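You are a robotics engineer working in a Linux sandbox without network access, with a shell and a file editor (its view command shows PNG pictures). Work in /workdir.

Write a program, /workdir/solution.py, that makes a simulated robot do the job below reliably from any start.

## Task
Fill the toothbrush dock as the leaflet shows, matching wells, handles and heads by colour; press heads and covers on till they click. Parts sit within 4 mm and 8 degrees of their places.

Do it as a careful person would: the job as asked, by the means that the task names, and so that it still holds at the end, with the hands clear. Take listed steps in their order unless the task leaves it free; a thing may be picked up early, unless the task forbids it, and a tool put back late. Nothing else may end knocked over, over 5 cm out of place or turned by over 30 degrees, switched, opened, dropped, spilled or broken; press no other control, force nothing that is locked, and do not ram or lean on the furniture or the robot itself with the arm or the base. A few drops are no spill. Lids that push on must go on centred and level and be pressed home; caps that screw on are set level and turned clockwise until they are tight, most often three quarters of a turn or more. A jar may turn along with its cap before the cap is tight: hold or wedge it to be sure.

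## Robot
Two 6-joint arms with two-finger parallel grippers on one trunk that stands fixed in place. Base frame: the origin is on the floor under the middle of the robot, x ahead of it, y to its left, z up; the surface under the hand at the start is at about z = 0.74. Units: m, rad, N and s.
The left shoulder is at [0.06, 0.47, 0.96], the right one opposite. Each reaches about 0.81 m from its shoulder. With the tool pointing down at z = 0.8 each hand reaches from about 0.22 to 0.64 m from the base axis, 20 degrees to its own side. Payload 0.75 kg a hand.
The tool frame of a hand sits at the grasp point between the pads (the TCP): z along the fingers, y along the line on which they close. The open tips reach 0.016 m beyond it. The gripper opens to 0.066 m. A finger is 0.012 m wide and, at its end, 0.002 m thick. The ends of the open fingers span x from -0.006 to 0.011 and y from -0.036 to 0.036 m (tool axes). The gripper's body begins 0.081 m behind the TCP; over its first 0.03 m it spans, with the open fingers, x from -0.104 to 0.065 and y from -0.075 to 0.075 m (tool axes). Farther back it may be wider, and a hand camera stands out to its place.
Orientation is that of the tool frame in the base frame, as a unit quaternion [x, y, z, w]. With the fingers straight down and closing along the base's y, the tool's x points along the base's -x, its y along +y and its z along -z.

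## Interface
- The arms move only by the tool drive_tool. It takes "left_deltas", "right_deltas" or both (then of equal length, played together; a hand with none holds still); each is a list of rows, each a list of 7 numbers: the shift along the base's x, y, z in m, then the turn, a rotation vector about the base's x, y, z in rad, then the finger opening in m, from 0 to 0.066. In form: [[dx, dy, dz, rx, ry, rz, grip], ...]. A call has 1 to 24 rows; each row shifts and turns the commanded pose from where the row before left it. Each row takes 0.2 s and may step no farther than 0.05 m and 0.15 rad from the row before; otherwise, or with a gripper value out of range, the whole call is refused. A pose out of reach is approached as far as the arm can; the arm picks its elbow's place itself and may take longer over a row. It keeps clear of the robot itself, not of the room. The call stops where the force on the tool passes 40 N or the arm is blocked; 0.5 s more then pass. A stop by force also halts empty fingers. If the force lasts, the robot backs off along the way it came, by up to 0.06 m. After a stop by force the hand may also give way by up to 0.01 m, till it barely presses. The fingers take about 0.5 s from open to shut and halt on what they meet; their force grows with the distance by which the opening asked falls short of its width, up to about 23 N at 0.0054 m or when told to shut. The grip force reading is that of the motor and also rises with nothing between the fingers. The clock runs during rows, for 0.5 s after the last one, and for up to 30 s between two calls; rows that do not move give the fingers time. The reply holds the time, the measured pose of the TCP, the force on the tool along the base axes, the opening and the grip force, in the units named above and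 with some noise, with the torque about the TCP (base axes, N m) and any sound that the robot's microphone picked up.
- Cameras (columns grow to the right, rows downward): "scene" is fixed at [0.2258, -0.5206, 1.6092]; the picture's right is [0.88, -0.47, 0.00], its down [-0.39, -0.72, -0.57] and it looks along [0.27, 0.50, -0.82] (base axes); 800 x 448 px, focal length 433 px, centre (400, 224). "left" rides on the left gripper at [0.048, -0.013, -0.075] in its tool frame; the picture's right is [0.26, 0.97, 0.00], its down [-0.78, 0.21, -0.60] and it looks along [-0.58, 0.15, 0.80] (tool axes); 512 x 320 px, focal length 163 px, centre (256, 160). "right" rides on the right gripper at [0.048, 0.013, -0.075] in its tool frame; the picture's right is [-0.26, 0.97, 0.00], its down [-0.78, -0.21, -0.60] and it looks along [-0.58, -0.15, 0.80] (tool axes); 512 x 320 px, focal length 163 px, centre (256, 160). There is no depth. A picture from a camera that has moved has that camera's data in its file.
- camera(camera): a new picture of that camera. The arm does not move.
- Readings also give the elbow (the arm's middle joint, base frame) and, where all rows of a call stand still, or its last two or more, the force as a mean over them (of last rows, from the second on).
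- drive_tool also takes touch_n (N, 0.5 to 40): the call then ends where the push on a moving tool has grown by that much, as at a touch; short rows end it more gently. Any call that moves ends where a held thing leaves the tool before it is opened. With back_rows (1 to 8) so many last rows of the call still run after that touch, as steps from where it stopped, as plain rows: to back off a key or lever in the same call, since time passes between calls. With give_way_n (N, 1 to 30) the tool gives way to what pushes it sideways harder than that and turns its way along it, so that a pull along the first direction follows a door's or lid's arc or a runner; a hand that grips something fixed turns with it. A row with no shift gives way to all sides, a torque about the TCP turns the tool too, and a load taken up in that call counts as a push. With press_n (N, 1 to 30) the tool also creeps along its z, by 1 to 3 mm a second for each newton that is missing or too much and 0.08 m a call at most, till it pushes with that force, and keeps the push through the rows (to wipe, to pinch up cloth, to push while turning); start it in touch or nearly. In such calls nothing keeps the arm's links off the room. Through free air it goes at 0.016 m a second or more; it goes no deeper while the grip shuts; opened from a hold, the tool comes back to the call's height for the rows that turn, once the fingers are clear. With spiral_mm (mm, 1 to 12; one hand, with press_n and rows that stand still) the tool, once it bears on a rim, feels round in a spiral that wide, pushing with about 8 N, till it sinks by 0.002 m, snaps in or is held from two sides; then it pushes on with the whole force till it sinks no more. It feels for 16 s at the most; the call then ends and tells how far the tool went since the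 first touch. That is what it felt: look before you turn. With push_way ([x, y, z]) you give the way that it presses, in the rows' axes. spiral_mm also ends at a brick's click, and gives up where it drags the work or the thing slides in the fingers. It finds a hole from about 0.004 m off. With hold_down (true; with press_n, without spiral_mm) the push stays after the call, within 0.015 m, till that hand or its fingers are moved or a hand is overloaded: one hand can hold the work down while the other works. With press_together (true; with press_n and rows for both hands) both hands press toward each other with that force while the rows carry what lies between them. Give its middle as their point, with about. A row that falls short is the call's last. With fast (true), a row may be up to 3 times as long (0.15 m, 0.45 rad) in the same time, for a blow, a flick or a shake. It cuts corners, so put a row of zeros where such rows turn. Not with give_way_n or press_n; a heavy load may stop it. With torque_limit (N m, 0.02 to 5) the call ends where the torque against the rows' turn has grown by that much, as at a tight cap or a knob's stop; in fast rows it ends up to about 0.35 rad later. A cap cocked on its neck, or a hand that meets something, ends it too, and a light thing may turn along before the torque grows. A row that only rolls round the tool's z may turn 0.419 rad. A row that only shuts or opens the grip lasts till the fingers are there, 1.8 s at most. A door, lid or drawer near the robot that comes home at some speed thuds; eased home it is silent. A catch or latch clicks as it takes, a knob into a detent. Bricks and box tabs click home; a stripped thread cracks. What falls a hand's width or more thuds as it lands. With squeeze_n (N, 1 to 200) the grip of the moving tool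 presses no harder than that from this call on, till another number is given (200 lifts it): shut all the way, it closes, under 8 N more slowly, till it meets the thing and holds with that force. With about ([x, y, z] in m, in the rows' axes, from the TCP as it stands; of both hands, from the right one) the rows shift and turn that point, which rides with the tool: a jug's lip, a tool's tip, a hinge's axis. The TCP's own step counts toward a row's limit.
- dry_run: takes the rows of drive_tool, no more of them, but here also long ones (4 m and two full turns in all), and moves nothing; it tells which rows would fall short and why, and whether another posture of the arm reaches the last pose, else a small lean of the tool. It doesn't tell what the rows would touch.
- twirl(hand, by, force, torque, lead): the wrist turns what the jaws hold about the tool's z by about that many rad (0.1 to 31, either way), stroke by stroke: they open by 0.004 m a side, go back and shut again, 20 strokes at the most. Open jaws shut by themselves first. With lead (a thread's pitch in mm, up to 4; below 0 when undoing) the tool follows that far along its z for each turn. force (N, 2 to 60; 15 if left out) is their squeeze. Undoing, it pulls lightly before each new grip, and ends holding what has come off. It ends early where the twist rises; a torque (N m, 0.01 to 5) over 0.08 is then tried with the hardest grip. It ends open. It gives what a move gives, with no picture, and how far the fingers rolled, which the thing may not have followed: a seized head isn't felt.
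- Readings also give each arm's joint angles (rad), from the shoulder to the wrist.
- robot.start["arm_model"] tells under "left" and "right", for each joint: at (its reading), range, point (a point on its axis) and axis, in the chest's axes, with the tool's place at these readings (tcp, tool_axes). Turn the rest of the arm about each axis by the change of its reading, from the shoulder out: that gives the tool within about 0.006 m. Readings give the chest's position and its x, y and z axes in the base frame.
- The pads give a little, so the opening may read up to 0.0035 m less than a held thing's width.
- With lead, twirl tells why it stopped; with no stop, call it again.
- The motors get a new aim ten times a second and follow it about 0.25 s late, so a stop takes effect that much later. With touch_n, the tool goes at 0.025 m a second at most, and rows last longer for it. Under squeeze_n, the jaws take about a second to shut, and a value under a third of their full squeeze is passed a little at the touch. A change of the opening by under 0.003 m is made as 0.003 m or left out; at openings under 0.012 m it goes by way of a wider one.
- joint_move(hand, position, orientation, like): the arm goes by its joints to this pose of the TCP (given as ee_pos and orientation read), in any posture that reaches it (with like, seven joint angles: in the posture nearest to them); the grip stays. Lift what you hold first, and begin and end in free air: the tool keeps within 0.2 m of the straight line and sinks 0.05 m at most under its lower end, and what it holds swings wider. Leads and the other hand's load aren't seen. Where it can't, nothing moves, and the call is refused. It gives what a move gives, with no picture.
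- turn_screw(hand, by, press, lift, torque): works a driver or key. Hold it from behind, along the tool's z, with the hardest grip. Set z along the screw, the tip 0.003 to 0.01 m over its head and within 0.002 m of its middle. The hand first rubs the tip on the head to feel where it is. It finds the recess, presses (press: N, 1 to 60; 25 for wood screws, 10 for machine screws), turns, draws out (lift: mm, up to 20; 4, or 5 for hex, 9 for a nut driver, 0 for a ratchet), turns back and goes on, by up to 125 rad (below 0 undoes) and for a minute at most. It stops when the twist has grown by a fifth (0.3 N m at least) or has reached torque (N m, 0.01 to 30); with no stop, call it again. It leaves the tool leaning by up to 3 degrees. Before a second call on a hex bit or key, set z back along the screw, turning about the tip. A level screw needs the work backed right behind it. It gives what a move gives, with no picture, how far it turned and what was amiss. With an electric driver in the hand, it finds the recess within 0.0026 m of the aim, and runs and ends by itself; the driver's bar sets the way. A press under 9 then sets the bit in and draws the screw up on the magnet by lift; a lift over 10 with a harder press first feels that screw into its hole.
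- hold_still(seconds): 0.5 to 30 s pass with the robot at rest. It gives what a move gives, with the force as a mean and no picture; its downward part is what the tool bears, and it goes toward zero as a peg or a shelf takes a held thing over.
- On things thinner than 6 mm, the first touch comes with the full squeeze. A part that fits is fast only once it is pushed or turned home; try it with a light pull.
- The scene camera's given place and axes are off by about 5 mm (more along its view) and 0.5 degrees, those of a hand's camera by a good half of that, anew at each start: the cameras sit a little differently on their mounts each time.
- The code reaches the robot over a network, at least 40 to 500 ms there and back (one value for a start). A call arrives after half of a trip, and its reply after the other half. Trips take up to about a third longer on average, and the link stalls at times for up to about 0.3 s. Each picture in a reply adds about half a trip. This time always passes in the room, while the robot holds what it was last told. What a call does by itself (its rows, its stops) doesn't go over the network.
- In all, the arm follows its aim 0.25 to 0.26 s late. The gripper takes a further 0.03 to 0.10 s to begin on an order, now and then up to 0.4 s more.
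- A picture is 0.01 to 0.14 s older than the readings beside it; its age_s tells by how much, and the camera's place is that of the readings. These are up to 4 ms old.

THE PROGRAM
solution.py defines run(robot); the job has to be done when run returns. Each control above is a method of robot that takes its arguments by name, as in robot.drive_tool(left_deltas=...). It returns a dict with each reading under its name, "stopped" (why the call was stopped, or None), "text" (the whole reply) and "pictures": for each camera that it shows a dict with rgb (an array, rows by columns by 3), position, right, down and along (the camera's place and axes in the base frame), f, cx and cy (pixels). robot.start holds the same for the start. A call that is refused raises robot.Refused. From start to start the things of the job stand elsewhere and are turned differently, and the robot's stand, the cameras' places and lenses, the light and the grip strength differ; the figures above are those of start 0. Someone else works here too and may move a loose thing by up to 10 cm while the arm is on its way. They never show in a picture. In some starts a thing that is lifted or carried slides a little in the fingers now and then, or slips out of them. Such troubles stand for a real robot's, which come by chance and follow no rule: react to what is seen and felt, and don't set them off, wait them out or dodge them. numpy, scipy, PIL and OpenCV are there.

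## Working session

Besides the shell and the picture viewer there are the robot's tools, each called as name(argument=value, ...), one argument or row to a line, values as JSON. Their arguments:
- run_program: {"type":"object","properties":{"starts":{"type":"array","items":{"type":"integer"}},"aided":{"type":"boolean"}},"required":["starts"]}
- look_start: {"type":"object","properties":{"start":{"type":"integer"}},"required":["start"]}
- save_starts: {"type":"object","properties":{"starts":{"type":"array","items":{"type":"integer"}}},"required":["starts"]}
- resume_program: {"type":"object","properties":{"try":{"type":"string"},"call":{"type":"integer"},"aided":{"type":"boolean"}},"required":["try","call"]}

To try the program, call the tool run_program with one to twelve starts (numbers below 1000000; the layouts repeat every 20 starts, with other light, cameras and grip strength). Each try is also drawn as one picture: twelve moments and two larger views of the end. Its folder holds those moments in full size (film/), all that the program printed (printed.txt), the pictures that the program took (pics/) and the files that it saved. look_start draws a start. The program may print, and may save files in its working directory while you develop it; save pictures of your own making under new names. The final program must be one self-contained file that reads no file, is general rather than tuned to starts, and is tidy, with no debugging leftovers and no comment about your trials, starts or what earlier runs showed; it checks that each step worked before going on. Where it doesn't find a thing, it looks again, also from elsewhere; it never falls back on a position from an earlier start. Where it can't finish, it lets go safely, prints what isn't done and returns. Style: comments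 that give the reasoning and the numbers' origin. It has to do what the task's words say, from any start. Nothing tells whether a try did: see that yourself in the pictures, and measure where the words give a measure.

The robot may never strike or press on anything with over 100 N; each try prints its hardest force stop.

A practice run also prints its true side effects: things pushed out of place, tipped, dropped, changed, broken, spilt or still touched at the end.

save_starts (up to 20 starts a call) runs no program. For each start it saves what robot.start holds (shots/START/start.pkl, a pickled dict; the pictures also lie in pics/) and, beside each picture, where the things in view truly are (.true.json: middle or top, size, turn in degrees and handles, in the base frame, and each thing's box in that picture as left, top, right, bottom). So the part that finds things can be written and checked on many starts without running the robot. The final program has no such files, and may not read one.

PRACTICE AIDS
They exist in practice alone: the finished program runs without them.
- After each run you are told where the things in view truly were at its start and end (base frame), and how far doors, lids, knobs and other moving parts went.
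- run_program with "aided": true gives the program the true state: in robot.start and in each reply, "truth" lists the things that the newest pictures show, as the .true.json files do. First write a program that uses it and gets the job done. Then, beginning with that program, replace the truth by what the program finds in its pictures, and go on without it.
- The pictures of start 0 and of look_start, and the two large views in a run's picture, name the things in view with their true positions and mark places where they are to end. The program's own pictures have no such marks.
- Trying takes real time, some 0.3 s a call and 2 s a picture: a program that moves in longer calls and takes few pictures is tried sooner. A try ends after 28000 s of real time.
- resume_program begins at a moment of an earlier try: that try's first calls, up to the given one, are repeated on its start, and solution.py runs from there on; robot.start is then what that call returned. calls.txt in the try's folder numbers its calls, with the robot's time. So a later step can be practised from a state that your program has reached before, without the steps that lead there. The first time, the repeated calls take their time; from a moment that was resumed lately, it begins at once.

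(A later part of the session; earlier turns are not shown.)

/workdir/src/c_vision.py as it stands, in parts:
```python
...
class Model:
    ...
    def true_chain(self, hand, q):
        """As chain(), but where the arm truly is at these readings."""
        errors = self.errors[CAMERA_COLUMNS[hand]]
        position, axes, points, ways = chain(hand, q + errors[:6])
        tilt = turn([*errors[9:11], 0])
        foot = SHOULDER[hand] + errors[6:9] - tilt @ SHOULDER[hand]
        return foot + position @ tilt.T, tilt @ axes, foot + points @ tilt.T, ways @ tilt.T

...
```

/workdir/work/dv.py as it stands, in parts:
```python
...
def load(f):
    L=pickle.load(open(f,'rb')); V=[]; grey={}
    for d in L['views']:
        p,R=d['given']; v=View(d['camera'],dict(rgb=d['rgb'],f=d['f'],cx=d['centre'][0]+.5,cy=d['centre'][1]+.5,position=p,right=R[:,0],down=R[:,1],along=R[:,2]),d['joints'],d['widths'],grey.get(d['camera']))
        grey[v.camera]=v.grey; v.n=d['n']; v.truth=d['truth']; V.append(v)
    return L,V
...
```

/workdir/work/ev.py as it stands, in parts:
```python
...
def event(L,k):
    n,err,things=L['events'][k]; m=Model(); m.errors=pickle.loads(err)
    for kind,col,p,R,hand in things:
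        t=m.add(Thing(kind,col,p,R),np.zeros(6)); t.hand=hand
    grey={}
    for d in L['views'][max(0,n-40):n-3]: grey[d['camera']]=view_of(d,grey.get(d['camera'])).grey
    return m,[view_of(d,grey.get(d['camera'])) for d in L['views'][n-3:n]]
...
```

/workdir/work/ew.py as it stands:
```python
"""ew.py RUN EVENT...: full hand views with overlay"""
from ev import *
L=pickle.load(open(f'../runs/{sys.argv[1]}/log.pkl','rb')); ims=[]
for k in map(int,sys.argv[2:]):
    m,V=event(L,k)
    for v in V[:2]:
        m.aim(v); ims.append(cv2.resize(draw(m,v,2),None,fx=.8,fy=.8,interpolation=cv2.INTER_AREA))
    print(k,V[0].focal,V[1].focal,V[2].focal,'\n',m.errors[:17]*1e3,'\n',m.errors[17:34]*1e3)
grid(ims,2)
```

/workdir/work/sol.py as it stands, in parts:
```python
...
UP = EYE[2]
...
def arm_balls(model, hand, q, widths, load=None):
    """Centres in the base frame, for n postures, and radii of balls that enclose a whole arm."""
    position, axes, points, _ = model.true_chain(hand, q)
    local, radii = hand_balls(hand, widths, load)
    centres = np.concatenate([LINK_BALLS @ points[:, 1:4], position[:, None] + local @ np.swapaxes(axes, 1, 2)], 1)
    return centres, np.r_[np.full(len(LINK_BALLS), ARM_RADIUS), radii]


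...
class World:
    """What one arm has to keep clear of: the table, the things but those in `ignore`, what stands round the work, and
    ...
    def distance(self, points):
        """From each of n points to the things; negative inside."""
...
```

```bash
cd /workdir && sed -n 1,42p runs/018_start8/debug.txt | cut -c1-200; tail -40 runs/018_start8/printed.txt | cut -c1-250; ls runs/018_start8; cat work/show.py; python3 work/show.py 8 | cut -c1-200
```

```text
keys {'right_width', 'chest position', 'right_ft_torque', 'chest axes', 'right_ee_pos', 'left_orientation', 'left_contact_force', 'stopped', 'left_ee_pos', 'right_elbow', 'left_finger_force', 'right_c
keys {"left joints allow a turn about the tool's z of"}
keys {"right joints allow a turn about the tool's z of"}
board 0.5642749667167664
    board [ 548.4 -263.1  740. ] [0. 0. 1.] 232.0 383.0
board 0.5595574975013733
    board [575. 301. 740.] [0. 0. 1.] 252.0 364.0
blue handle strength 0.62 [612.8 296.5 747.6] [-0.1  0.1  1. ]
    blue handle [608.3 302.1 748. ] [-0. -0.  1.] 606.0 911.0
pink handle strength 0.81 [609.7 374.4 741.2] [-0.1  0.   1. ]
    pink handle [605.6 374.5 748. ] [-0. -0.  1.] 744.0 793.0
green handle strength 0.82 [612.4 227.  741.1] [-0.   0.1  1. ]
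    green handle [610.6 230.5 747.9] [-0. -0.  1.] 697.0 792.0
yellow handle strength 0.83 [545.  261.3 740.9] [-0.1  0.1  1. ]
    yellow handle [542.8 264.4 747.8] [ 0. -0.  1.] 797.0 894.0
pump strength 0.60 [357.8  92.3 753.9] [1.  0.3 0.1]
    pump [360.   90.  747.4] [1.  0.3 0.1] 402.0 636.0
    pump [500.  121.2 756.7] [-1.  -0.2 -0. ] 768.0 817.0
blue head strength 0.46 [783.7  82.3 793.2] [-0.6  0.5  0.6]
    blue head [778.2  86.1 798. ] [-0.6  0.5  0.7] 45.0 157.0
    blue head [769.9  94.6 808.1] [ 0.5 -0.5 -0.7] 76.0 160.0
pink head strength 0.68 [ 525.  -339.2  749. ] [-0.   0.1  1. ]
    pink head [ 524.8 -338.9  747.8] [0. 0. 1.] 165.0 304.0
green head strength 0.66 [763.2  61.4 804.3] [ 0.5 -0.5 -0.7]
    green head [769.5  58.  798.3] [ 0.5 -0.4 -0.8] 91.0 195.0
    green head [787.7  45.9 773.1] [-0.6  0.4  0.7] 60.0 172.0
yellow head strength 0.65 [781.5  25.4 773.5] [-0.5  0.5  0.7]
    yellow head [775.9  31.1 778.2] [-0.6  0.4  0.7] 78.0 151.0
    yellow head [764.9  41.1 793. ] [ 0.5 -0.4 -0.7] 91.0 173.0
cover strength 0.64 [ 566.5 -361.2  767.8] [ 0.9 -0.5 -0.2]
    cover [ 562.1 -361.5  760.5] [ 0.9 -0.4 -0.1] 365.0 482.0
    cover [ 643.9 -402.9  748.2] [-0.9  0.4  0.1] 247.0 404.0
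cover strength 0.61 [ 575.8 -397.4  760.2] [-0.9  0.4  0. ]
    cover [ 577.1 -397.8  750.8] [-0.9  0.4  0.1] 329.0 491.0
    cover [ 494.7 -357.1  760.5] [ 0.9 -0.5 -0.1] 231.0 407.0
cover strength 0.61 [ 375.3 -176.   761.6] [-0.  -1.  -0.1]
    cover [ 374.9 -173.1  751.1] [-0. -1.  0.] 346.0 472.0
    cover [ 373.6 -268.3  747.8] [0.  1.  0.1] 263.0 412.0
cover strength 0.56 [ 409.9 -269.1  758.8] [-0.3 -0.9 -0.1]
    cover [ 413.3 -267.5  751.1] [-0.4 -0.9  0. ] 267.0 383.0
    cover [ 376.4 -354.2  745.5] [0.4 0.9 0.1] 177.0 338.0
survey t 91 16 things; missing []
looking again, since the pink head is not where it was
looking again, since the left arm fell short: stopped in row 18 (left hand): the held thing left the tool; the commanded pose is now the measured one
looking again, since the cover is not where it was
looking again, since not all parts are in sight
looking again, since the blue head is not where it was
looking again, since not all parts are in sight
looking again, since a head is missing or out of reach
looking again, since a head is missing or out of reach
looking again, since a head is missing or out of reach
looking again, since not all parts are in sight
looking again, since not all parts are in sight
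not done: 3 x head, 3 x cover
calls.txt
debug.txt
film
film.png
log.pkl
pics
printed.txt
solution.py
import json,sys
for s in range(20):
    th={}
    seen=[]
    for c in ['scene','left','right']:
        for t in json.load(open(f'shots/{s}/pics/000_{c}.true.json'))['things']:
            key=(t['name'],tuple(t['centre']))
            if key not in th: th[key]=t
    print('== start',s)
    for k in sorted(th):
        t=th[k]
        print('  ',t['name'].ljust(26),t['centre'],t['size'],'yaw',t['yaw'],'tilt',t['tilt'],t['foot_top_z'], {a:b for a,b in t.items() if a not in('name','centre','size','yaw','tilt','foot_top_z','box')} or '')
== start 0
   blue brush head            [0.488, -0.24, 0.782] [0.015, 0.015, 0.068] yaw -90.0 tilt 0 [0.748, 0.816] 
   blue toothbrush handle     [0.549, 0.307, 0.817] [0.028, 0.028, 0.139] yaw -89.0 tilt 0 [0.748, 0.887] 
   brush cover                [0.428, -0.368, 0.753] [0.026, 0.026, 0.084] yaw 179.0 tilt 90 [0.739, 0.766] 
   brush cover                [0.433, -0.141, 0.753] [0.026, 0.026, 0.084] yaw 20.0 tilt 90 [0.74, 0.766] 
   brush cover                [0.496, -0.149, 0.758] [0.026, 0.026, 0.084] yaw 162.0 tilt 98 [0.737, 0.779] 
   brush cover                [0.521, -0.231, 0.761] [0.026, 0.026, 0.084] yaw -171.0 tilt 90 [0.743, 0.779] 
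   brush head board           [0.52, -0.265, 0.749] [0.2, 0.13, 0.019] yaw -90.0 tilt 0 [0.74, 0.759] 
   green brush head           [0.487, -0.19, 0.782] [0.015, 0.015, 0.068] yaw -90.0 tilt 0 [0.748, 0.816] 
   green toothbrush handle    [0.55, 0.235, 0.817] [0.028, 0.028, 0.139] yaw -89.0 tilt 0 [0.748, 0.887] 
   handle board               [0.516, 0.306, 0.744] [0.2, 0.13, 0.008] yaw -89.0 tilt 0 [0.74, 0.748] 
   pink brush head            [0.488, -0.34, 0.782] [0.015, 0.015, 0.068] yaw -90.0 tilt 0 [0.748, 0.816] 
   pink toothbrush handle     [0.548, 0.379, 0.817] [0.028, 0.028, 0.139] yaw -89.0 tilt 0 [0.748, 0.887] 
   toothbrush dock            [0.539, 0.015, 0.758] [0.3, 0.08, 0.036] yaw -27.0 tilt 0 [0.74, 0.776] 
   toothpaste pump            [0.507, 0.124, 0.774] [0.034, 0.034, 0.126] yaw 88.0 tilt 73 [0.739, 0.809] 
   yellow brush head          [0.488, -0.29, 0.782] [0.015, 0.015, 0.068] yaw -90.0 tilt 0 [0.748, 0.816] 
   yellow toothbrush handle   [0.484, 0.27, 0.817] [0.028, 0.028, 0.139] yaw -89.0 tilt 0 [0.748, 0.887] 
== start 1
   blue brush head            [0.487, -0.241, 0.782] [0.015, 0.015, 0.068] yaw -87.0 tilt 0 [0.748, 0.816] 
   blue toothbrush handle     [0.551, 0.297, 0.817] [0.028, 0.028, 0.139] yaw -86.0 tilt 0 [0.748, 0.887] 
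   brush cover                [0.341, -0.228, 0.753] [0.026, 0.026, 0.084] yaw -156.0 tilt 90 [0.736, 0.77] 
   brush cover                [0.411, -0.33, 0.753] [0.026, 0.026, 0.084] yaw -154.0 tilt 90 [0.735, 0.771] 
   brush cover                [0.446, -0.452, 0.753] [0.026, 0.026, 0.084] yaw -121.0 tilt 90 [0.737, 0.768] 
   brush cover                [0.557, -0.421, 0.753] [0.026, 0.026, 0.084] yaw 71.0 tilt 90 [0.738, 0.768] 
   brush head board           [0.52, -0.265, 0.749] [0.2, 0.13, 0.019] yaw -87.0 tilt 0 [0.74, 0.759] 
   green brush head           [0.485, -0.191, 0.782] [0.015, 0.015, 0.068] yaw -87.0 tilt 0 [0.748, 0.816] 
   green toothbrush handle    [0.556, 0.225, 0.817] [0.028, 0.028, 0.139] yaw -86.0 tilt 0 [0.748, 0.887] 
   handle board               [0.518, 0.294, 0.744] [0.2, 0.13, 0.008] yaw -86.0 tilt 0 [0.74, 0.748] 
   pink brush head            [0.492, -0.341, 0.782] [0.015, 0.015, 0.068] yaw -87.0 tilt 0 [0.748, 0.816] 
   pink toothbrush handle     [0.546, 0.368, 0.817] [0.028, 0.028, 0.139] yaw -86.0 tilt 0 [0.748, 0.887] 
   toothbrush dock            [0.514, 0.008, 0.758] [0.3, 0.08, 0.036] yaw 37.0 tilt 0 [0.74, 0.776] 
   toothpaste pump            [0.489, 0.349, 0.811] [0.034, 0.034, 0.126] yaw -50.0 tilt 0 [0.748, 0.874] 
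   yellow brush head          [0.49, -0.291, 0.782] [0.015, 0.015, 0.068] yaw -87.0 tilt 0 [0.748, 0.816] 
   yellow toothbrush handle   [0.488, 0.256, 0.817] [0.028, 0.028, 0.139] yaw -86.0 tilt 0 [0.748, 0.887] 
== start 2
   blue brush head            [0.5, -0.182, 0.782] [0.015, 0.015, 0.068] yaw -84.0 tilt 0 [0.748, 0.816] 
   blue toothbrush handle     [0.555, 0.37, 0.817] [0.028, 0.028, 0.139] yaw -93.0 tilt 0 [0.748, 0.887] 
   brush cover                [0.428, -0.238, 0.753] [0.026, 0.026, 0.084] yaw -167.0 tilt 90 [0.739, 0.767] 
   brush cover                [0.43, -0.161, 0.753] [0.026, 0.026, 0.084] yaw -145.0 tilt 90 [0.735, 0.771] 
   brush cover                [0.47, -0.346, 0.753] [0.026, 0.026, 0.084] yaw 96.0 tilt 90 [0.74, 0.766] 
   brush cover                [0.531, -0.38, 0.753] [0.026, 0.026, 0.084] yaw 49.0 tilt 90 [0.737, 0.768] 
   brush head board           [0.535, -0.203, 0.749] [0.2, 0.13, 0.019] yaw -84.0 tilt 0 [0.74, 0.759] 
   green brush head           [0.495, -0.132, 0.782] [0.015, 0.015, 0.068] yaw -84.0 tilt 0 [0.748, 0.816] 
   green toothbrush handle    [0.552, 0.298, 0.817] [0.028, 0.028, 0.139] yaw -93.0 tilt 0 [0.748, 0.887] 
   handle board               [0.522, 0.372, 0.744] [0.2, 0.13, 0.008] yaw -93.0 tilt 0 [0.74, 0.748] 
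   pink brush head            [0.511, -0.281, 0.782] [0.015, 0.015, 0.068] yaw -84.0 tilt 0 [0.748, 0.816] 
   pink toothbrush handle     [0.559, 0.442, 0.817] [0.028, 0.028, 0.139] yaw -93.0 tilt 0 [0.748, 0.887] 
   toothbrush dock            [0.491, 0.146, 0.758] [0.3, 0.08, 0.036] yaw -169.0 tilt 0 [0.74, 0.776] 
   toothpaste pump            [0.49, 0.428, 0.811] [0.034, 0.034, 0.126] yaw -116.0 tilt 0 [0.748, 0.874] 
   yellow brush head          [0.506, -0.232, 0.782] [0.015, 0.015, 0.068] yaw -84.0 tilt 0 [0.748, 0.816] 
   yellow toothbrush handle   [0.488, 0.337, 0.817] [0.028, 0.028, 0.139] yaw -93.0 tilt 0 [0.748, 0.887] 
== start 3
   blue brush head            [0.538, -0.14, 0.782] [0.015, 0.015, 0.068] yaw -90.0 tilt 0 [0.748, 0.816] 
   blue toothbrush handle     [0.618, 0.415, 0.817] [0.028, 0.028, 0.139] yaw -88.0 tilt 0 [0.748, 0.887] 
   brush cover                [0.477, -0.068, 0.753] [0.026, 0.026, 0.084] yaw 82.0 tilt 90 [0.74, 0.766] 
   brush cover                [0.513, -0.301, 0.753] [0.026, 0.026, 0.084] yaw 28.0 tilt 90 [0.74, 0.766] 
   brush cover                [0.571, -0.304, 0.753] [0.026, 0.026, 0.084] yaw 30.0 tilt 90 [0.74, 0.766] 
   brush cover                [0.607, -0.04, 0.752] [0.026, 0.026, 0.084] yaw 93.0 tilt 90 [0.734, 0.77] 
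   brush head board           [0.57, -0.165, 0.749] [0.2, 0.13, 0.019] yaw -90.0 tilt 0 [0.74, 0.759] 
   green brush head           [0.538, -0.09, 0.782] [0.015, 0.015, 0.068] yaw -90.0 tilt 0 [0.748, 0.816] 
   green toothbrush handle    [0.621, 0.343, 0.817] [0.028, 0.028, 0.139] yaw -88.0 tilt 0 [0.748, 0.887] 
   handle board               [0.585, 0.413, 0.744] [0.2, 0.13, 0.008] yaw -88.0 tilt 0 [0.74, 0.748] 
   pink brush head            [0.538, -0.24, 0.782] [0.015, 0.015, 0.068] yaw -90.0 tilt 0 [0.748, 0.816] 
   pink toothbrush handle     [0.615, 0.487, 0.817] [0.028, 0.028, 0.139] yaw -88.0 tilt 0 [0.748, 0.887] 
   toothbrush dock            [0.589, 0.123, 0.758] [0.3, 0.08, 0.036] yaw -86.0 tilt 0 [0.74, 0.776] 
   toothpaste pump            [0.523, 0.428, 0.811] [0.034, 0.034, 0.126] yaw 90.0 tilt 0 [0.748, 0.874] 
   yellow brush head          [0.538, -0.19, 0.782] [0.015, 0.015, 0.068] yaw -90.0 tilt 0 [0.748, 0.816] 
   yellow toothbrush handle   [0.554, 0.376, 0.817] [0.028, 0.028, 0.139] yaw -88.0 tilt 0 [0.748, 0.887] 
== start 4
   blue brush head            [0.488, -0.19, 0.782] [0.015, 0.015, 0.068] yaw -90.0 tilt 0 [0.748, 0.816] 
   blue toothbrush handle     [0.564, 0.34, 0.817] [0.028, 0.028, 0.139] yaw -98.0 tilt 0 [0.748, 0.887] 
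   brush cover                [0.475, -0.358, 0.753] [0.026, 0.026, 0.084] yaw -96.0 tilt 90 [0.734, 0.771] 
   brush cover                [0.524, -0.053, 0.753] [0.026, 0.026, 0.084] yaw -94.0 tilt 90 [0.735, 0.771] 
   brush cover                [0.529, -0.345, 0.757] [0.026, 0.026, 0.084] yaw -156.0 tilt 84 [0.739, 0.775] 
   brush cover                [0.552, -0.24, 0.79] [0.026, 0.026, 0.084] yaw -90.0 tilt 0 [0.748, 0.832] 
   brush head board           [0.52, -0.215, 0.749] [0.2, 0.13, 0.019] yaw -90.0 tilt 0 [0.74, 0.759] 
   green brush head           [0.488, -0.14, 0.782] [0.015, 0.015, 0.068] yaw -90.0 tilt 0 [0.748, 0.816] 
   green toothbrush handle    [0.554, 0.268, 0.817] [0.028, 0.028, 0.139] yaw -98.0 tilt 0 [0.748, 0.887] 
   pink brush head            [0.488, -0.29, 0.782] [0.015, 0.015, 0.068] yaw -90.0 tilt 0 [0.748, 0.816] 
   pink toothbrush handle     [0.575, 0.411, 0.817] [0.028, 0.028, 0.139] yaw -98.0 tilt 0 [0.748, 0.887] 
   toothbrush dock            [0.513, 0.063, 0.758] [0.3, 0.08, 0.036] yaw -157.0 tilt 0 [0.74, 0.776] 
   toothpaste pump            [0.575, 0.516, 0.757] [0.034, 0.034, 0.126] yaw -11.0 tilt 90 [0.736, 0.778] 
   yellow brush head          [0.488, -0.24, 0.782] [0.015, 0.015, 0.068] yaw -90.0 tilt 0 [0.748, 0.816] 
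   yellow toothbrush handle   [0.494, 0.314, 0.817] [0.028, 0.028, 0.139] yaw -98.0 tilt 0 [0.748, 0.887] 
== start 5
   blue brush head            [0.533, -0.243, 0.782] [0.015, 0.015, 0.068] yaw -90.0 tilt 0 [0.748, 0.816] 
   blue toothbrush handle     [0.6, 0.292, 0.817] [0.028, 0.028, 0.139] yaw -97.0 tilt 0 [0.748, 0.887] 
   brush cover                [0.476, -0.336, 0.758] [0.026, 0.026, 0.084] yaw 99.0 tilt 97 [0.735, 0.78] 
   brush cover                [0.531, -0.423, 0.753] [0.026, 0.026, 0.084] yaw 2.0 tilt 90 [0.738, 0.768] 
   brush cover                [0.537, -0.08, 0.753] [0.026, 0.026, 0.084] yaw -118.0 tilt 90 [0.735, 0.77] 
   brush cover                [0.574, -0.395, 0.757] [0.026, 0.026, 0.084] yaw -150.0 tilt 84 [0.736, 0.778] 
   brush head board           [0.566, -0.267, 0.749] [0.2, 0.13, 0.019] yaw -90.0 tilt 0 [0.74, 0.759] 
   green brush head           [0.533, -0.193, 0.782] [0.015, 0.015, 0.068] yaw -90.0 tilt 0 [0.748, 0.816] 
   green toothbrush handle    [0.591, 0.221, 0.817] [0.028, 0.028, 0.139] yaw -97.0 tilt 0 [0.748, 0.887] 
   pink brush head            [0.534, -0.343, 0.782] [0.015, 0.015, 0.068] yaw -90.0 tilt 0 [0.748, 0.816] 
   pink toothbrush handle     [0.608, 0.364, 0.817] [0.028, 0.028, 0.139] yaw -97.0 tilt 0 [0.748, 0.887] 
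   toothbrush dock            [0.572, 0.071, 0.758] [0.3, 0.08, 0.036] yaw 163.0 tilt 0 [0.74, 0.776] 
   toothpaste pump            [0.478, 0.264, 0.803] [0.034, 0.034, 0.126] yaw 147.0 tilt 0 [0.74, 0.866] 
   yellow brush head          [0.534, -0.293, 0.782] [0.015, 0.015, 0.068] yaw -90.0 tilt 0 [0.748, 0.816] 
   yellow toothbrush handle   [0.53, 0.264, 0.817] [0.028, 0.028, 0.139] yaw -97.0 tilt 0 [0.748, 0.887] 
== start 6
   blue brush head            [0.488, -0.19, 0.782] [0.015, 0.015, 0.068] yaw -90.0 tilt 0 [0.748, 0.816] 
   blue toothbrush handle     [0.542, 0.356, 0.817] [0.028, 0.028, 0.139] yaw -90.0 tilt 0 [0.748, 0.887] 
   brush cover                [0.426, -0.333, 0.753] [0.026, 0.026, 0.084] yaw 105.0 tilt 90 [0.74, 0.766] 
   brush cover                [0.467, -0.33, 0.758] [0.026, 0.026, 0.084] yaw -141.0 tilt 99 [0.736, 0.78] 
   brush cover                [0.527, -0.332, 0.759] [0.026, 0.026, 0.084] yaw -87.0 tilt 82 [0.74, 0.777] 
   brush cover                [0.528, -0.221, 0.76] [0.026, 0.026, 0.084] yaw 8.0 tilt 90 [0.745, 0.776] 
   brush head board           [0.52, -0.215, 0.749] [0.2, 0.13, 0.019] yaw -90.0 tilt 0 [0.74, 0.759] 
   green brush head           [0.488, -0.14, 0.782] [0.015, 0.015, 0.068] yaw -90.0 tilt 0 [0.748, 0.816] 
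   green toothbrush handle    [0.541, 0.284, 0.817] [0.028, 0.028, 0.139] yaw -90.0 tilt 0 [0.748, 0.887] 
   handle board               [0.509, 0.356, 0.744] [0.2, 0.13, 0.008] yaw -90.0 tilt 0 [0.74, 0.748] 
< truncated lines 186-261 >
..., 0.816] 
   blue toothbrush handle     [0.569, 0.37, 0.817] [0.028, 0.028, 0.139] yaw -85.0 tilt 0 [0.748, 0.887] 
   brush cover                [0.357, -0.279, 0.753] [0.026, 0.026, 0.084] yaw 160.0 tilt 90 [0.736, 0.77] 
   brush cover                [0.422, -0.164, 0.757] [0.026, 0.026, 0.084] yaw -118.0 tilt 84 [0.737, 0.777] 
   brush cover                [0.573, -0.202, 0.76] [0.026, 0.026, 0.084] yaw -174.0 tilt 90 [0.745, 0.776] 
   brush cover                [0.574, -0.339, 0.757] [0.026, 0.026, 0.084] yaw -40.0 tilt 97 [0.736, 0.778] 
   brush head board           [0.52, -0.215, 0.749] [0.2, 0.13, 0.019] yaw -90.0 tilt 0 [0.74, 0.759] 
   green brush head           [0.488, -0.14, 0.782] [0.015, 0.015, 0.068] yaw -90.0 tilt 0 [0.748, 0.816] 
   green toothbrush handle    [0.576, 0.298, 0.817] [0.028, 0.028, 0.139] yaw -85.0 tilt 0 [0.748, 0.887] 
   handle board               [0.536, 0.367, 0.744] [0.2, 0.13, 0.008] yaw -85.0 tilt 0 [0.74, 0.748] 
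   pink brush head            [0.488, -0.29, 0.782] [0.015, 0.015, 0.068] yaw -90.0 tilt 0 [0.748, 0.816] 
   pink toothbrush handle     [0.562, 0.442, 0.817] [0.028, 0.028, 0.139] yaw -85.0 tilt 0 [0.748, 0.887] 
   toothbrush dock            [0.528, 0.075, 0.758] [0.3, 0.08, 0.036] yaw -111.0 tilt 0 [0.74, 0.776] 
   toothpaste pump            [0.432, 0.464, 0.803] [0.034, 0.034, 0.126] yaw -48.0 tilt 0 [0.74, 0.866] 
   yellow brush head          [0.488, -0.24, 0.782] [0.015, 0.015, 0.068] yaw -90.0 tilt 0 [0.748, 0.816] 
   yellow toothbrush handle   [0.507, 0.328, 0.817] [0.028, 0.028, 0.139] yaw -85.0 tilt 0 [0.748, 0.887] 
== start 12
   blue brush head            [0.5, -0.214, 0.782] [0.015, 0.015, 0.068] yaw -83.0 tilt 0 [0.748, 0.816] 
   blue toothbrush handle     [0.563, 0.312, 0.817] [0.028, 0.028, 0.139] yaw -91.0 tilt 0 [0.748, 0.887] 
   brush cover                [0.385, -0.086, 0.753] [0.026, 0.026, 0.084] yaw 132.0 tilt 90 [0.739, 0.767] 
   brush cover                [0.392, -0.318, 0.753] [0.026, 0.026, 0.084] yaw -117.0 tilt 90 [0.735, 0.771] 
   brush cover                [0.543, -0.404, 0.753] [0.026, 0.026, 0.084] yaw 6.0 tilt 90 [0.74, 0.766] 
   brush cover                [0.557, -0.157, 0.79] [0.026, 0.026, 0.084] yaw -83.0 tilt 0 [0.748, 0.832] 
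   brush head board           [0.534, -0.235, 0.749] [0.2, 0.13, 0.019] yaw -83.0 tilt 0 [0.74, 0.759] 
   green brush head           [0.494, -0.165, 0.782] [0.015, 0.015, 0.068] yaw -83.0 tilt 0 [0.748, 0.816] 
   green toothbrush handle    [0.561, 0.24, 0.817] [0.028, 0.028, 0.139] yaw -91.0 tilt 0 [0.748, 0.887] 
   pink brush head            [0.511, -0.314, 0.782] [0.015, 0.015, 0.068] yaw -83.0 tilt 0 [0.748, 0.816] 
   pink toothbrush handle     [0.564, 0.384, 0.817] [0.028, 0.028, 0.139] yaw -91.0 tilt 0 [0.748, 0.887] 
   toothbrush dock            [0.493, 0.067, 0.758] [0.3, 0.08, 0.036] yaw 37.0 tilt 0 [0.74, 0.776] 
   toothpaste pump            [0.439, 0.413, 0.803] [0.034, 0.034, 0.126] yaw -127.0 tilt 0 [0.74, 0.866] 
   yellow brush head          [0.506, -0.264, 0.782] [0.015, 0.015, 0.068] yaw -83.0 tilt 0 [0.748, 0.816] 
   yellow toothbrush handle   [0.496, 0.278, 0.817] [0.028, 0.028, 0.139] yaw -91.0 tilt 0 [0.748, 0.887] 
== start 13
   blue brush head            [0.537, -0.193, 0.782] [0.015, 0.015, 0.068] yaw -91.0 tilt 0 [0.748, 0.816] 
   blue toothbrush handle     [0.606, 0.367, 0.817] [0.028, 0.028, 0.139] yaw -90.0 tilt 0 [0.748, 0.887] 
   brush cover                [0.534, -0.35, 0.753] [0.026, 0.026, 0.084] yaw -148.0 tilt 90 [0.74, 0.766] 
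   brush cover                [0.581, -0.354, 0.753] [0.026, 0.026, 0.084] yaw -141.0 tilt 90 [0.74, 0.766] 
   brush cover                [0.599, -0.093, 0.753] [0.026, 0.026, 0.084] yaw 173.0 tilt 90 [0.74, 0.766] 
   brush cover                [0.628, -0.242, 0.761] [0.026, 0.026, 0.084] yaw 5.0 tilt 90 [0.748, 0.774] 
   brush head board           [0.568, -0.219, 0.749] [0.2, 0.13, 0.019] yaw -91.0 tilt 0 [0.74, 0.759] 
   green brush head           [0.538, -0.143, 0.782] [0.015, 0.015, 0.068] yaw -91.0 tilt 0 [0.748, 0.816] 
   green toothbrush handle    [0.606, 0.295, 0.817] [0.028, 0.028, 0.139] yaw -90.0 tilt 0 [0.748, 0.887] 
   pink brush head            [0.534, -0.293, 0.782] [0.015, 0.015, 0.068] yaw -91.0 tilt 0 [0.748, 0.816] 
   pink toothbrush handle     [0.606, 0.439, 0.817] [0.028, 0.028, 0.139] yaw -90.0 tilt 0 [0.748, 0.887] 
   toothbrush dock            [0.584, 0.091, 0.758] [0.3, 0.08, 0.036] yaw -15.0 tilt 0 [0.74, 0.776] 
   toothpaste pump            [0.481, 0.262, 0.803] [0.034, 0.034, 0.126] yaw -17.0 tilt 0 [0.74, 0.866] 
   yellow brush head          [0.535, -0.243, 0.782] [0.015, 0.015, 0.068] yaw -91.0 tilt 0 [0.748, 0.816] 
   yellow toothbrush handle   [0.54, 0.331, 0.817] [0.028, 0.028, 0.139] yaw -90.0 tilt 0 [0.748, 0.887] 
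== start 14
   blue brush head            [0.491, -0.219, 0.782] [0.015, 0.015, 0.068] yaw -99.0 tilt 0 [0.748, 0.816] 
   blue toothbrush handle     [0.565, 0.321, 0.817] [0.028, 0.028, 0.139] yaw -94.0 tilt 0 [0.748, 0.887] 
   brush cover                [0.346, -0.164, 0.753] [0.026, 0.026, 0.084] yaw 153.0 tilt 90 [0.736, 0.77] 
   brush cover                [0.393, -0.08, 0.753] [0.026, 0.026, 0.084] yaw 124.0 tilt 90 [0.737, 0.769] 
   brush cover                [0.554, -0.23, 0.79] [0.026, 0.026, 0.084] yaw -99.0 tilt 0 [0.748, 0.832] 
   brush cover                [0.562, -0.18, 0.79] [0.026, 0.026, 0.084] yaw -99.0 tilt 0 [0.748, 0.832] 
   brush head board           [0.519, -0.249, 0.749] [0.2, 0.13, 0.019] yaw -99.0 tilt 0 [0.74, 0.759] 
   green brush head           [0.499, -0.17, 0.782] [0.015, 0.015, 0.068] yaw -99.0 tilt 0 [0.748, 0.816] 
   green toothbrush handle    [0.56, 0.249, 0.817] [0.028, 0.028, 0.139] yaw -94.0 tilt 0 [0.748, 0.887] 
   pink brush head            [0.475, -0.318, 0.782] [0.015, 0.015, 0.068] yaw -99.0 tilt 0 [0.748, 0.816] 
   pink toothbrush handle     [0.571, 0.392, 0.817] [0.028, 0.028, 0.139] yaw -94.0 tilt 0 [0.748, 0.887] 
   toothbrush dock            [0.494, 0.015, 0.758] [0.3, 0.08, 0.036] yaw -35.0 tilt 0 [0.74, 0.776] 
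   toothpaste pump            [0.51, 0.413, 0.811] [0.034, 0.034, 0.126] yaw 113.0 tilt 0 [0.748, 0.874] 
   yellow brush head          [0.483, -0.269, 0.782] [0.015, 0.015, 0.068] yaw -99.0 tilt 0 [0.748, 0.816] 
   yellow toothbrush handle   [0.497, 0.29, 0.817] [0.028, 0.028, 0.139] yaw -94.0 tilt 0 [0.748, 0.887] 
== start 15
   blue brush head            [0.488, -0.19, 0.782] [0.015, 0.015, 0.068] yaw -90.0 tilt 0 [0.748, 0.816] 
   blue toothbrush handle     [0.571, 0.347, 0.817] [0.028, 0.028, 0.139] yaw -89.0 tilt 0 [0.748, 0.887] 
   brush cover                [0.429, -0.327, 0.753] [0.026, 0.026, 0.084] yaw 82.0 tilt 90 [0.74, 0.766] 
   brush cover                [0.429, -0.155, 0.753] [0.026, 0.026, 0.084] yaw 107.0 tilt 90 [0.74, 0.766] 
   brush cover                [0.552, -0.14, 0.79] [0.026, 0.026, 0.084] yaw -90.0 tilt 0 [0.748, 0.832] 
   brush cover                [0.578, -0.293, 0.76] [0.026, 0.026, 0.084] yaw 132.0 tilt 90 [0.745, 0.776] 
   brush head board           [0.52, -0.215, 0.749] [0.2, 0.13, 0.019] yaw -90.0 tilt 0 [0.74, 0.759] 
   green brush head           [0.488, -0.14, 0.782] [0.015, 0.015, 0.068] yaw -90.0 tilt 0 [0.748, 0.816] 
   green toothbrush handle    [0.572, 0.275, 0.817] [0.028, 0.028, 0.139] yaw -89.0 tilt 0 [0.748, 0.887] 
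   handle board               [0.538, 0.346, 0.744] [0.2, 0.13, 0.008] yaw -89.0 tilt 0 [0.74, 0.748] 
   pink brush head            [0.488, -0.29, 0.782] [0.015, 0.015, 0.068] yaw -90.0 tilt 0 [0.748, 0.816] 
   pink toothbrush handle     [0.569, 0.419, 0.817] [0.028, 0.028, 0.139] yaw -89.0 tilt 0 [0.748, 0.887] 
   toothbrush dock            [0.514, 0.087, 0.758] [0.3, 0.08, 0.036] yaw 145.0 tilt 0 [0.74, 0.776] 
   toothpaste pump            [0.431, 0.325, 0.803] [0.034, 0.034, 0.126] yaw 164.0 tilt 0 [0.74, 0.866] 
   yellow brush head          [0.488, -0.24, 0.782] [0.015, 0.015, 0.068] yaw -90.0 tilt 0 [0.748, 0.816] 
   yellow toothbrush handle   [0.506, 0.309, 0.817] [0.028, 0.028, 0.139] yaw -89.0 tilt 0 [0.748, 0.887] 
== start 16
   blue brush head            [0.498, -0.193, 0.782] [0.015, 0.015, 0.068] yaw -96.0 tilt 0 [0.748, 0.816] 
   blue toothbrush handle     [0.568, 0.356, 0.817] [0.028, 0.028, 0.139] yaw -96.0 tilt 0 [0.748, 0.887] 
   brush cover                [0.456, -0.086, 0.752] [0.026, 0.026, 0.084] yaw 70.0 tilt 90 [0.737, 0.768] 
   brush cover                [0.52, -0.298, 0.761] [0.026, 0.026, 0.084] yaw 144.0 tilt 90 [0.745, 0.776] 
   brush cover                [0.596, -0.061, 0.753] [0.026, 0.026, 0.084] yaw 30.0 tilt 90 [0.735, 0.771] 
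   brush cover                [0.597, -0.421, 0.753] [0.026, 0.026, 0.084] yaw -45.0 tilt 90 [0.736, 0.77] 
   brush head board           [0.528, -0.221, 0.749] [0.2, 0.13, 0.019] yaw -96.0 tilt 0 [0.74, 0.759] 
   green brush head           [0.504, -0.143, 0.782] [0.015, 0.015, 0.068] yaw -96.0 tilt 0 [0.748, 0.816] 
   green toothbrush handle    [0.561, 0.284, 0.817] [0.028, 0.028, 0.139] yaw -96.0 tilt 0 [0.748, 0.887] 
   handle board               [0.536, 0.359, 0.744] [0.2, 0.13, 0.008] yaw -96.0 tilt 0 [0.74, 0.748] 
   pink brush head            [0.488, -0.293, 0.782] [0.015, 0.015, 0.068] yaw -96.0 tilt 0 [0.748, 0.816] 
   pink toothbrush handle     [0.576, 0.428, 0.817] [0.028, 0.028, 0.139] yaw -96.0 tilt 0 [0.748, 0.887] 
   toothbrush dock            [0.544, 0.048, 0.758] [0.3, 0.08, 0.036] yaw 33.0 tilt 0 [0.74, 0.776] 
   toothpaste pump            [0.464, 0.236, 0.803] [0.034, 0.034, 0.126] yaw 40.0 tilt 0 [0.74, 0.866] 
   yellow brush head          [0.493, -0.243, 0.782] [0.015, 0.015, 0.068] yaw -96.0 tilt 0 [0.748, 0.816] 
   yellow toothbrush handle   [0.499, 0.327, 0.817] [0.028, 0.028, 0.139] yaw -96.0 tilt 0 [0.748, 0.887] 
== start 17
   blue brush head            [0.488, -0.19, 0.782] [0.015, 0.015, 0.068] yaw -90.0 tilt 0 [0.748, 0.816] 
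   blue toothbrush handle     [0.552, 0.354, 0.817] [0.028, 0.028, 0.139] yaw -82.0 tilt 0 [0.748, 0.887] 
   brush cover                [0.384, -0.097, 0.753] [0.026, 0.026, 0.084] yaw 12.0 tilt 90 [0.735, 0.771] 
   brush cover                [0.405, -0.159, 0.753] [0.026, 0.026, 0.084] yaw 137.0 tilt 90 [0.735, 0.771] 
   brush cover                [0.526, -0.298, 0.761] [0.026, 0.026, 0.084] yaw -170.0 tilt 90 [0.744, 0.777] 
   brush cover                [0.679, -0.39, 0.753] [0.026, 0.026, 0.084] yaw 146.0 tilt 90 [0.736, 0.769] 
   brush head board           [0.52, -0.215, 0.749] [0.2, 0.13, 0.019] yaw -90.0 tilt 0 [0.74, 0.759] 
   green brush head           [0.488, -0.14, 0.782] [0.015, 0.015, 0.068] yaw -90.0 tilt 0 [0.748, 0.816] 
   green toothbrush handle    [0.562, 0.283, 0.817] [0.028, 0.028, 0.139] yaw -82.0 tilt 0 [0.748, 0.887] 
   handle board               [0.519, 0.349, 0.744] [0.2, 0.13, 0.008] yaw -82.0 tilt 0 [0.74, 0.748] 
   pink brush head            [0.488, -0.29, 0.782] [0.015, 0.015, 0.068] yaw -90.0 tilt 0 [0.748, 0.816] 
   pink toothbrush handle     [0.541, 0.425, 0.817] [0.028, 0.028, 0.139] yaw -82.0 tilt 0 [0.748, 0.887] 
   toothbrush dock            [0.537, 0.025, 0.758] [0.3, 0.08, 0.036] yaw -169.0 tilt 0 [0.74, 0.776] 
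   toothpaste pump            [0.465, 0.382, 0.811] [0.034, 0.034, 0.126] yaw 31.0 tilt 0 [0.748, 0.874] 
   yellow brush head          [0.488, -0.24, 0.782] [0.015, 0.015, 0.068] yaw -90.0 tilt 0 [0.748, 0.816] 
   yellow toothbrush handle   [0.492, 0.308, 0.817] [0.028, 0.028, 0.139] yaw -82.0 tilt 0 [0.748, 0.887] 
== start 18
   blue brush head            [0.488, -0.191, 0.782] [0.015, 0.015, 0.068] yaw -92.0 tilt 0 [0.748, 0.816] 
   blue toothbrush handle     [0.545, 0.37, 0.817] [0.028, 0.028, 0.139] yaw -90.0 tilt 0 [0.748, 0.887] 
   brush cover                [0.424, -0.317, 0.753] [0.026, 0.026, 0.084] yaw 146.0 tilt 90 [0.74, 0.766] 
   brush cover                [0.483, -0.353, 0.753] [0.026, 0.026, 0.084] yaw 37.0 tilt 90 [0.74, 0.766] 
   brush cover                [0.557, -0.332, 0.757] [0.026, 0.026, 0.084] yaw -12.0 tilt 97 [0.739, 0.775] 
   brush cover                [0.575, -0.226, 0.76] [0.026, 0.026, 0.084] yaw 70.0 tilt 89 [0.744, 0.777] 
   brush head board           [0.519, -0.217, 0.749] [0.2, 0.13, 0.019] yaw -92.0 tilt 0 [0.74, 0.759] 
   green brush head           [0.49, -0.141, 0.782] [0.015, 0.015, 0.068] yaw -92.0 tilt 0 [0.748, 0.816] 
   green toothbrush handle    [0.544, 0.298, 0.817] [0.028, 0.028, 0.139] yaw -90.0 tilt 0 [0.748, 0.887] 
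   handle board               [0.512, 0.37, 0.744] [0.2, 0.13, 0.008] yaw -90.0 tilt 0 [0.74, 0.748] 
   pink brush head            [0.485, -0.291, 0.782] [0.015, 0.015, 0.068] yaw -92.0 tilt 0 [0.748, 0.816] 
   pink toothbrush handle     [0.545, 0.442, 0.817] [0.028, 0.028, 0.139] yaw -90.0 tilt 0 [0.748, 0.887] 
   toothbrush dock            [0.514, 0.084, 0.758] [0.3, 0.08, 0.036] yaw 160.0 tilt 0 [0.74, 0.776] 
   toothpaste pump            [0.428, 0.425, 0.803] [0.034, 0.034, 0.126] yaw 102.0 tilt 0 [0.74, 0.866] 
   yellow brush head          [0.486, -0.241, 0.782] [0.015, 0.015, 0.068] yaw -92.0 tilt 0 [0.748, 0.816] 
   yellow toothbrush handle   [0.479, 0.334, 0.817] [0.028, 0.028, 0.139] yaw -90.0 tilt 0 [0.748, 0.887] 
== start 19
   blue brush head            [0.492, -0.278, 0.782] [0.015, 0.015, 0.068] yaw -93.0 tilt 0 [0.748, 0.816] 
   blue toothbrush handle     [0.563, 0.259, 0.817] [0.028, 0.028, 0.139] yaw -85.0 tilt 0 [0.748, 0.887] 
   brush cover                [0.439, -0.243, 0.758] [0.026, 0.026, 0.084] yaw -120.0 tilt 83 [0.737, 0.779] 
   brush cover                [0.489, -0.422, 0.753] [0.026, 0.026, 0.084] yaw 166.0 tilt 90 [0.74, 0.766] 
   brush cover                [0.58, -0.227, 0.76] [0.026, 0.026, 0.084] yaw 166.0 tilt 90 [0.745, 0.776] 
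   brush cover                [0.671, -0.469, 0.753] [0.026, 0.026, 0.084] yaw 154.0 tilt 90 [0.738, 0.768] 
   brush head board           [0.523, -0.305, 0.749] [0.2, 0.13, 0.019] yaw -93.0 tilt 0 [0.74, 0.759] 
   green brush head           [0.495, -0.228, 0.782] [0.015, 0.015, 0.068] yaw -93.0 tilt 0 [0.748, 0.816] 
   green toothbrush handle    [0.569, 0.188, 0.817] [0.028, 0.028, 0.139] yaw -85.0 tilt 0 [0.748, 0.887] 
   pink brush head            [0.487, -0.378, 0.782] [0.015, 0.015, 0.068] yaw -93.0 tilt 0 [0.748, 0.816] 
   pink toothbrush handle     [0.557, 0.331, 0.817] [0.028, 0.028, 0.139] yaw -85.0 tilt 0 [0.748, 0.887] 
   toothbrush dock            [0.51, 0.003, 0.758] [0.3, 0.08, 0.036] yaw -149.0 tilt 0 [0.74, 0.776] 
   toothpaste pump            [0.487, 0.393, 0.803] [0.034, 0.034, 0.126] yaw 165.0 tilt 0 [0.74, 0.866] 
   yellow brush head          [0.49, -0.328, 0.782] [0.015, 0.015, 0.068] yaw -93.0 tilt 0 [0.748, 0.816] 
   yellow toothbrush handle   [0.5, 0.218, 0.817] [0.028, 0.028, 0.139] yaw -85.0 tilt 0 [0.748, 0.887] 
```

```bash
cd /workdir && sed -n 248,268p runs/018_start8/calls.txt | cut -c1-220; cd work && python3 ew.py 018_start8 18 19 >/dev/null
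```

```text
248 549.5 s drive_tool
249 549.9 s camera
250 550.3 s camera
251 551.0 s camera
252 552.7 s drive_tool
253 555.6 s drive_tool
254 557.4 s drive_tool
255 559.2 s drive_tool
256 560.5 s drive_tool
257 563.3 s drive_tool
258 569.2 s drive_tool
259 573.5 s drive_tool
260 578.7 s drive_tool
261 579.1 s camera
262 579.5 s camera
263 580.0 s camera
264 584.5 s drive_tool
265 586.6 s drive_tool
266 588.0 s drive_tool
267 589.4 s drive_tool
268 590.7 s drive_tool
```

View /workdir/work/z.png

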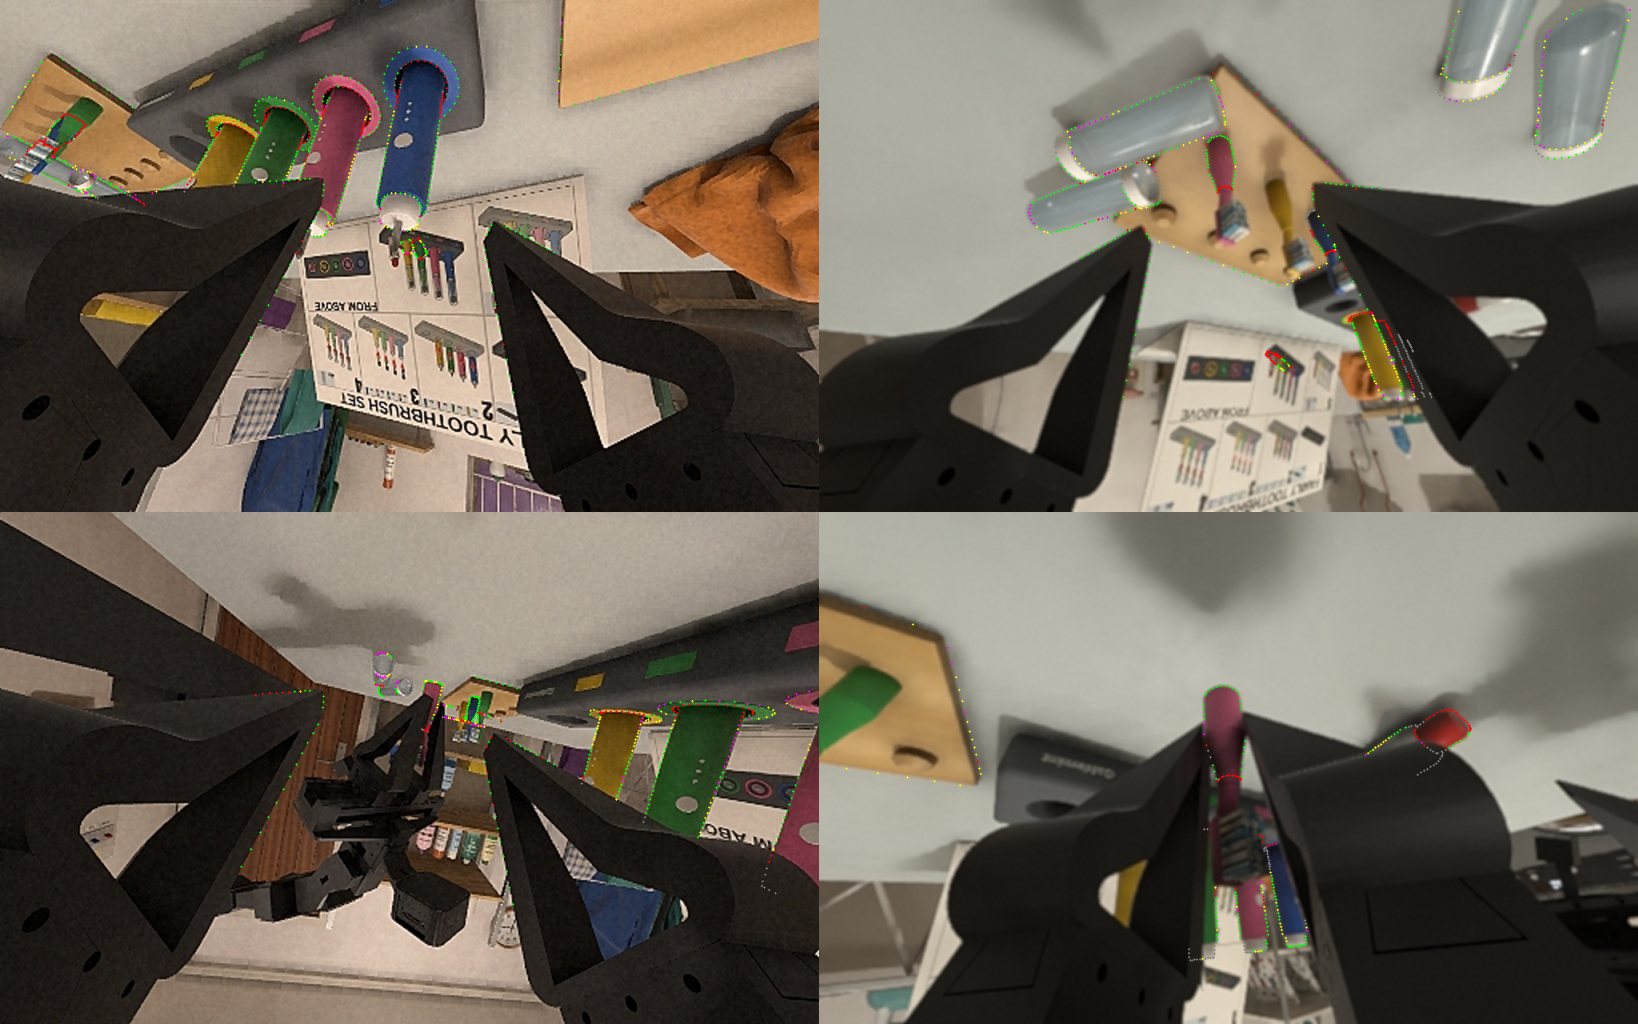

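```bash
cd /workdir/work && cat > t43.py <<'E'
from ev import *
L=pickle.load(open('../runs/018_start8/log.pkl','rb'))
m,V=event(L,18)
for t in m.things:
    if t.kind in('cover','head'): print(t,t.position*1e3,t.axes[:,2])
for t in {(t['name'],tuple(t['centre'])):t for v in L['views'][L['events'][18][0]-3:L['events'][18][0]] for t in v['truth']}.values():
    if 'cover' in t['name'] or 'head' in t['name']: print(t['name'],t['centre'],t['yaw'],t['tilt'],t['foot_top_z'])
pink=[t for t in m.things if t.kind=='head' and t.colour=='pink'][0]
covers=[t for t in m.things if t.kind=='cover']
for h,q0,path,q1,tr,cmd,n in L['moves']:
    if 252<=n<=257:
        for w in (.025,.014):
            c,r=arm_balls(m,h,np.vstack([q0,path,q1]),w)
            out=[]
            for cv in covers[:2]:
                W=World(m,h,(),[t for t in m.things if t is not cv])
                out.append((W.distance(c.reshape(-1,3)).reshape(c.shape[:2])-r).min()*1e3)
            print(n,h,w,np.array(out),m.true_chain(h,q1)[0]*1e3,m.true_chain(h,q1)[1][:,1])
W=World(m,'right',(),[t for t in m.things if t is not covers[1]])
print('head-cover gap',(W.distance(pink.position+np.outer(np.linspace(0,.03,10),UP))-.0074)*1e3)
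E
python3 t43.py
```

```text
green head [770.36  57.54 797.31] [ 0.35 -0.47 -0.81]
yellow head [766.25  39.75 790.56] [ 0.56 -0.45 -0.69]
cover [ 561.5  -361.37  760.58] [ 0.9  -0.43 -0.1 ]
cover [ 577.44 -396.73  751.97] [-0.89  0.44  0.1 ]
cover [ 374.77 -172.    751.67] [-0.02 -1.    0.01]
cover [ 414.13 -267.1   752.4 ] [-0.39 -0.92 -0.  ]
blue head [ 518.99 -237.76  747.76] [-0. -0.  1.]
pink head [ 524.19 -338.29  747.36] [0. 0. 1.]
blue brush head [0.522, -0.238, 0.782] -87.0 0 [0.748, 0.816]
brush cover [0.602, -0.38, 0.756] -101.0 96 [0.736, 0.777]
pink brush head [0.527, -0.338, 0.782] -87.0 0 [0.748, 0.816]
brush cover [0.378, -0.215, 0.753] 180.0 90 [0.735, 0.771]
green brush head [0.519, -0.188, 0.782] -87.0 0 [0.748, 0.816]
brush cover [0.542, -0.378, 0.757] -27.0 84 [0.74, 0.775]
yellow brush head [0.524, -0.288, 0.782] -87.0 0 [0.748, 0.816]
brush cover [0.4, -0.306, 0.753] 157.0 90 [0.735, 0.771]
brush head board [0.555, -0.261, 0.749] -87.0 0 [0.74, 0.759]
253 right 0.025 [20.17  8.42] [ 526.37 -337.42  775.73] [-0.84  0.54  0.  ]
253 right 0.014 [25.34  8.65] [ 526.37 -337.42  775.73] [-0.84  0.54  0.  ]
254 right 0.025 [20.17  8.42] [ 526.2  -337.77  775.74] [-0.84  0.55  0.  ]
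254 right 0.014 [25.34  8.65] [ 526.2  -337.77  775.74] [-0.84  0.55  0.  ]
255 right 0.025 [20.2   8.42] [ 525.63 -337.87  775.67] [-0.84  0.55  0.01]
255 right 0.014 [25.36  8.65] [ 525.63 -337.87  775.67] [-0.84  0.55  0.01]
257 right 0.025 [20.61  8.87] [ 527.67 -337.54  821.8 ] [-0.84  0.55 -0.  ]
257 right 0.014 [25.78  9.14] [ 527.67 -337.54  821.8 ] [-0.84  0.55 -0.  ]
head-cover gap [11.27 10.16  9.37  8.95  8.89  9.21  9.89 10.91 12.23 13.83]
```

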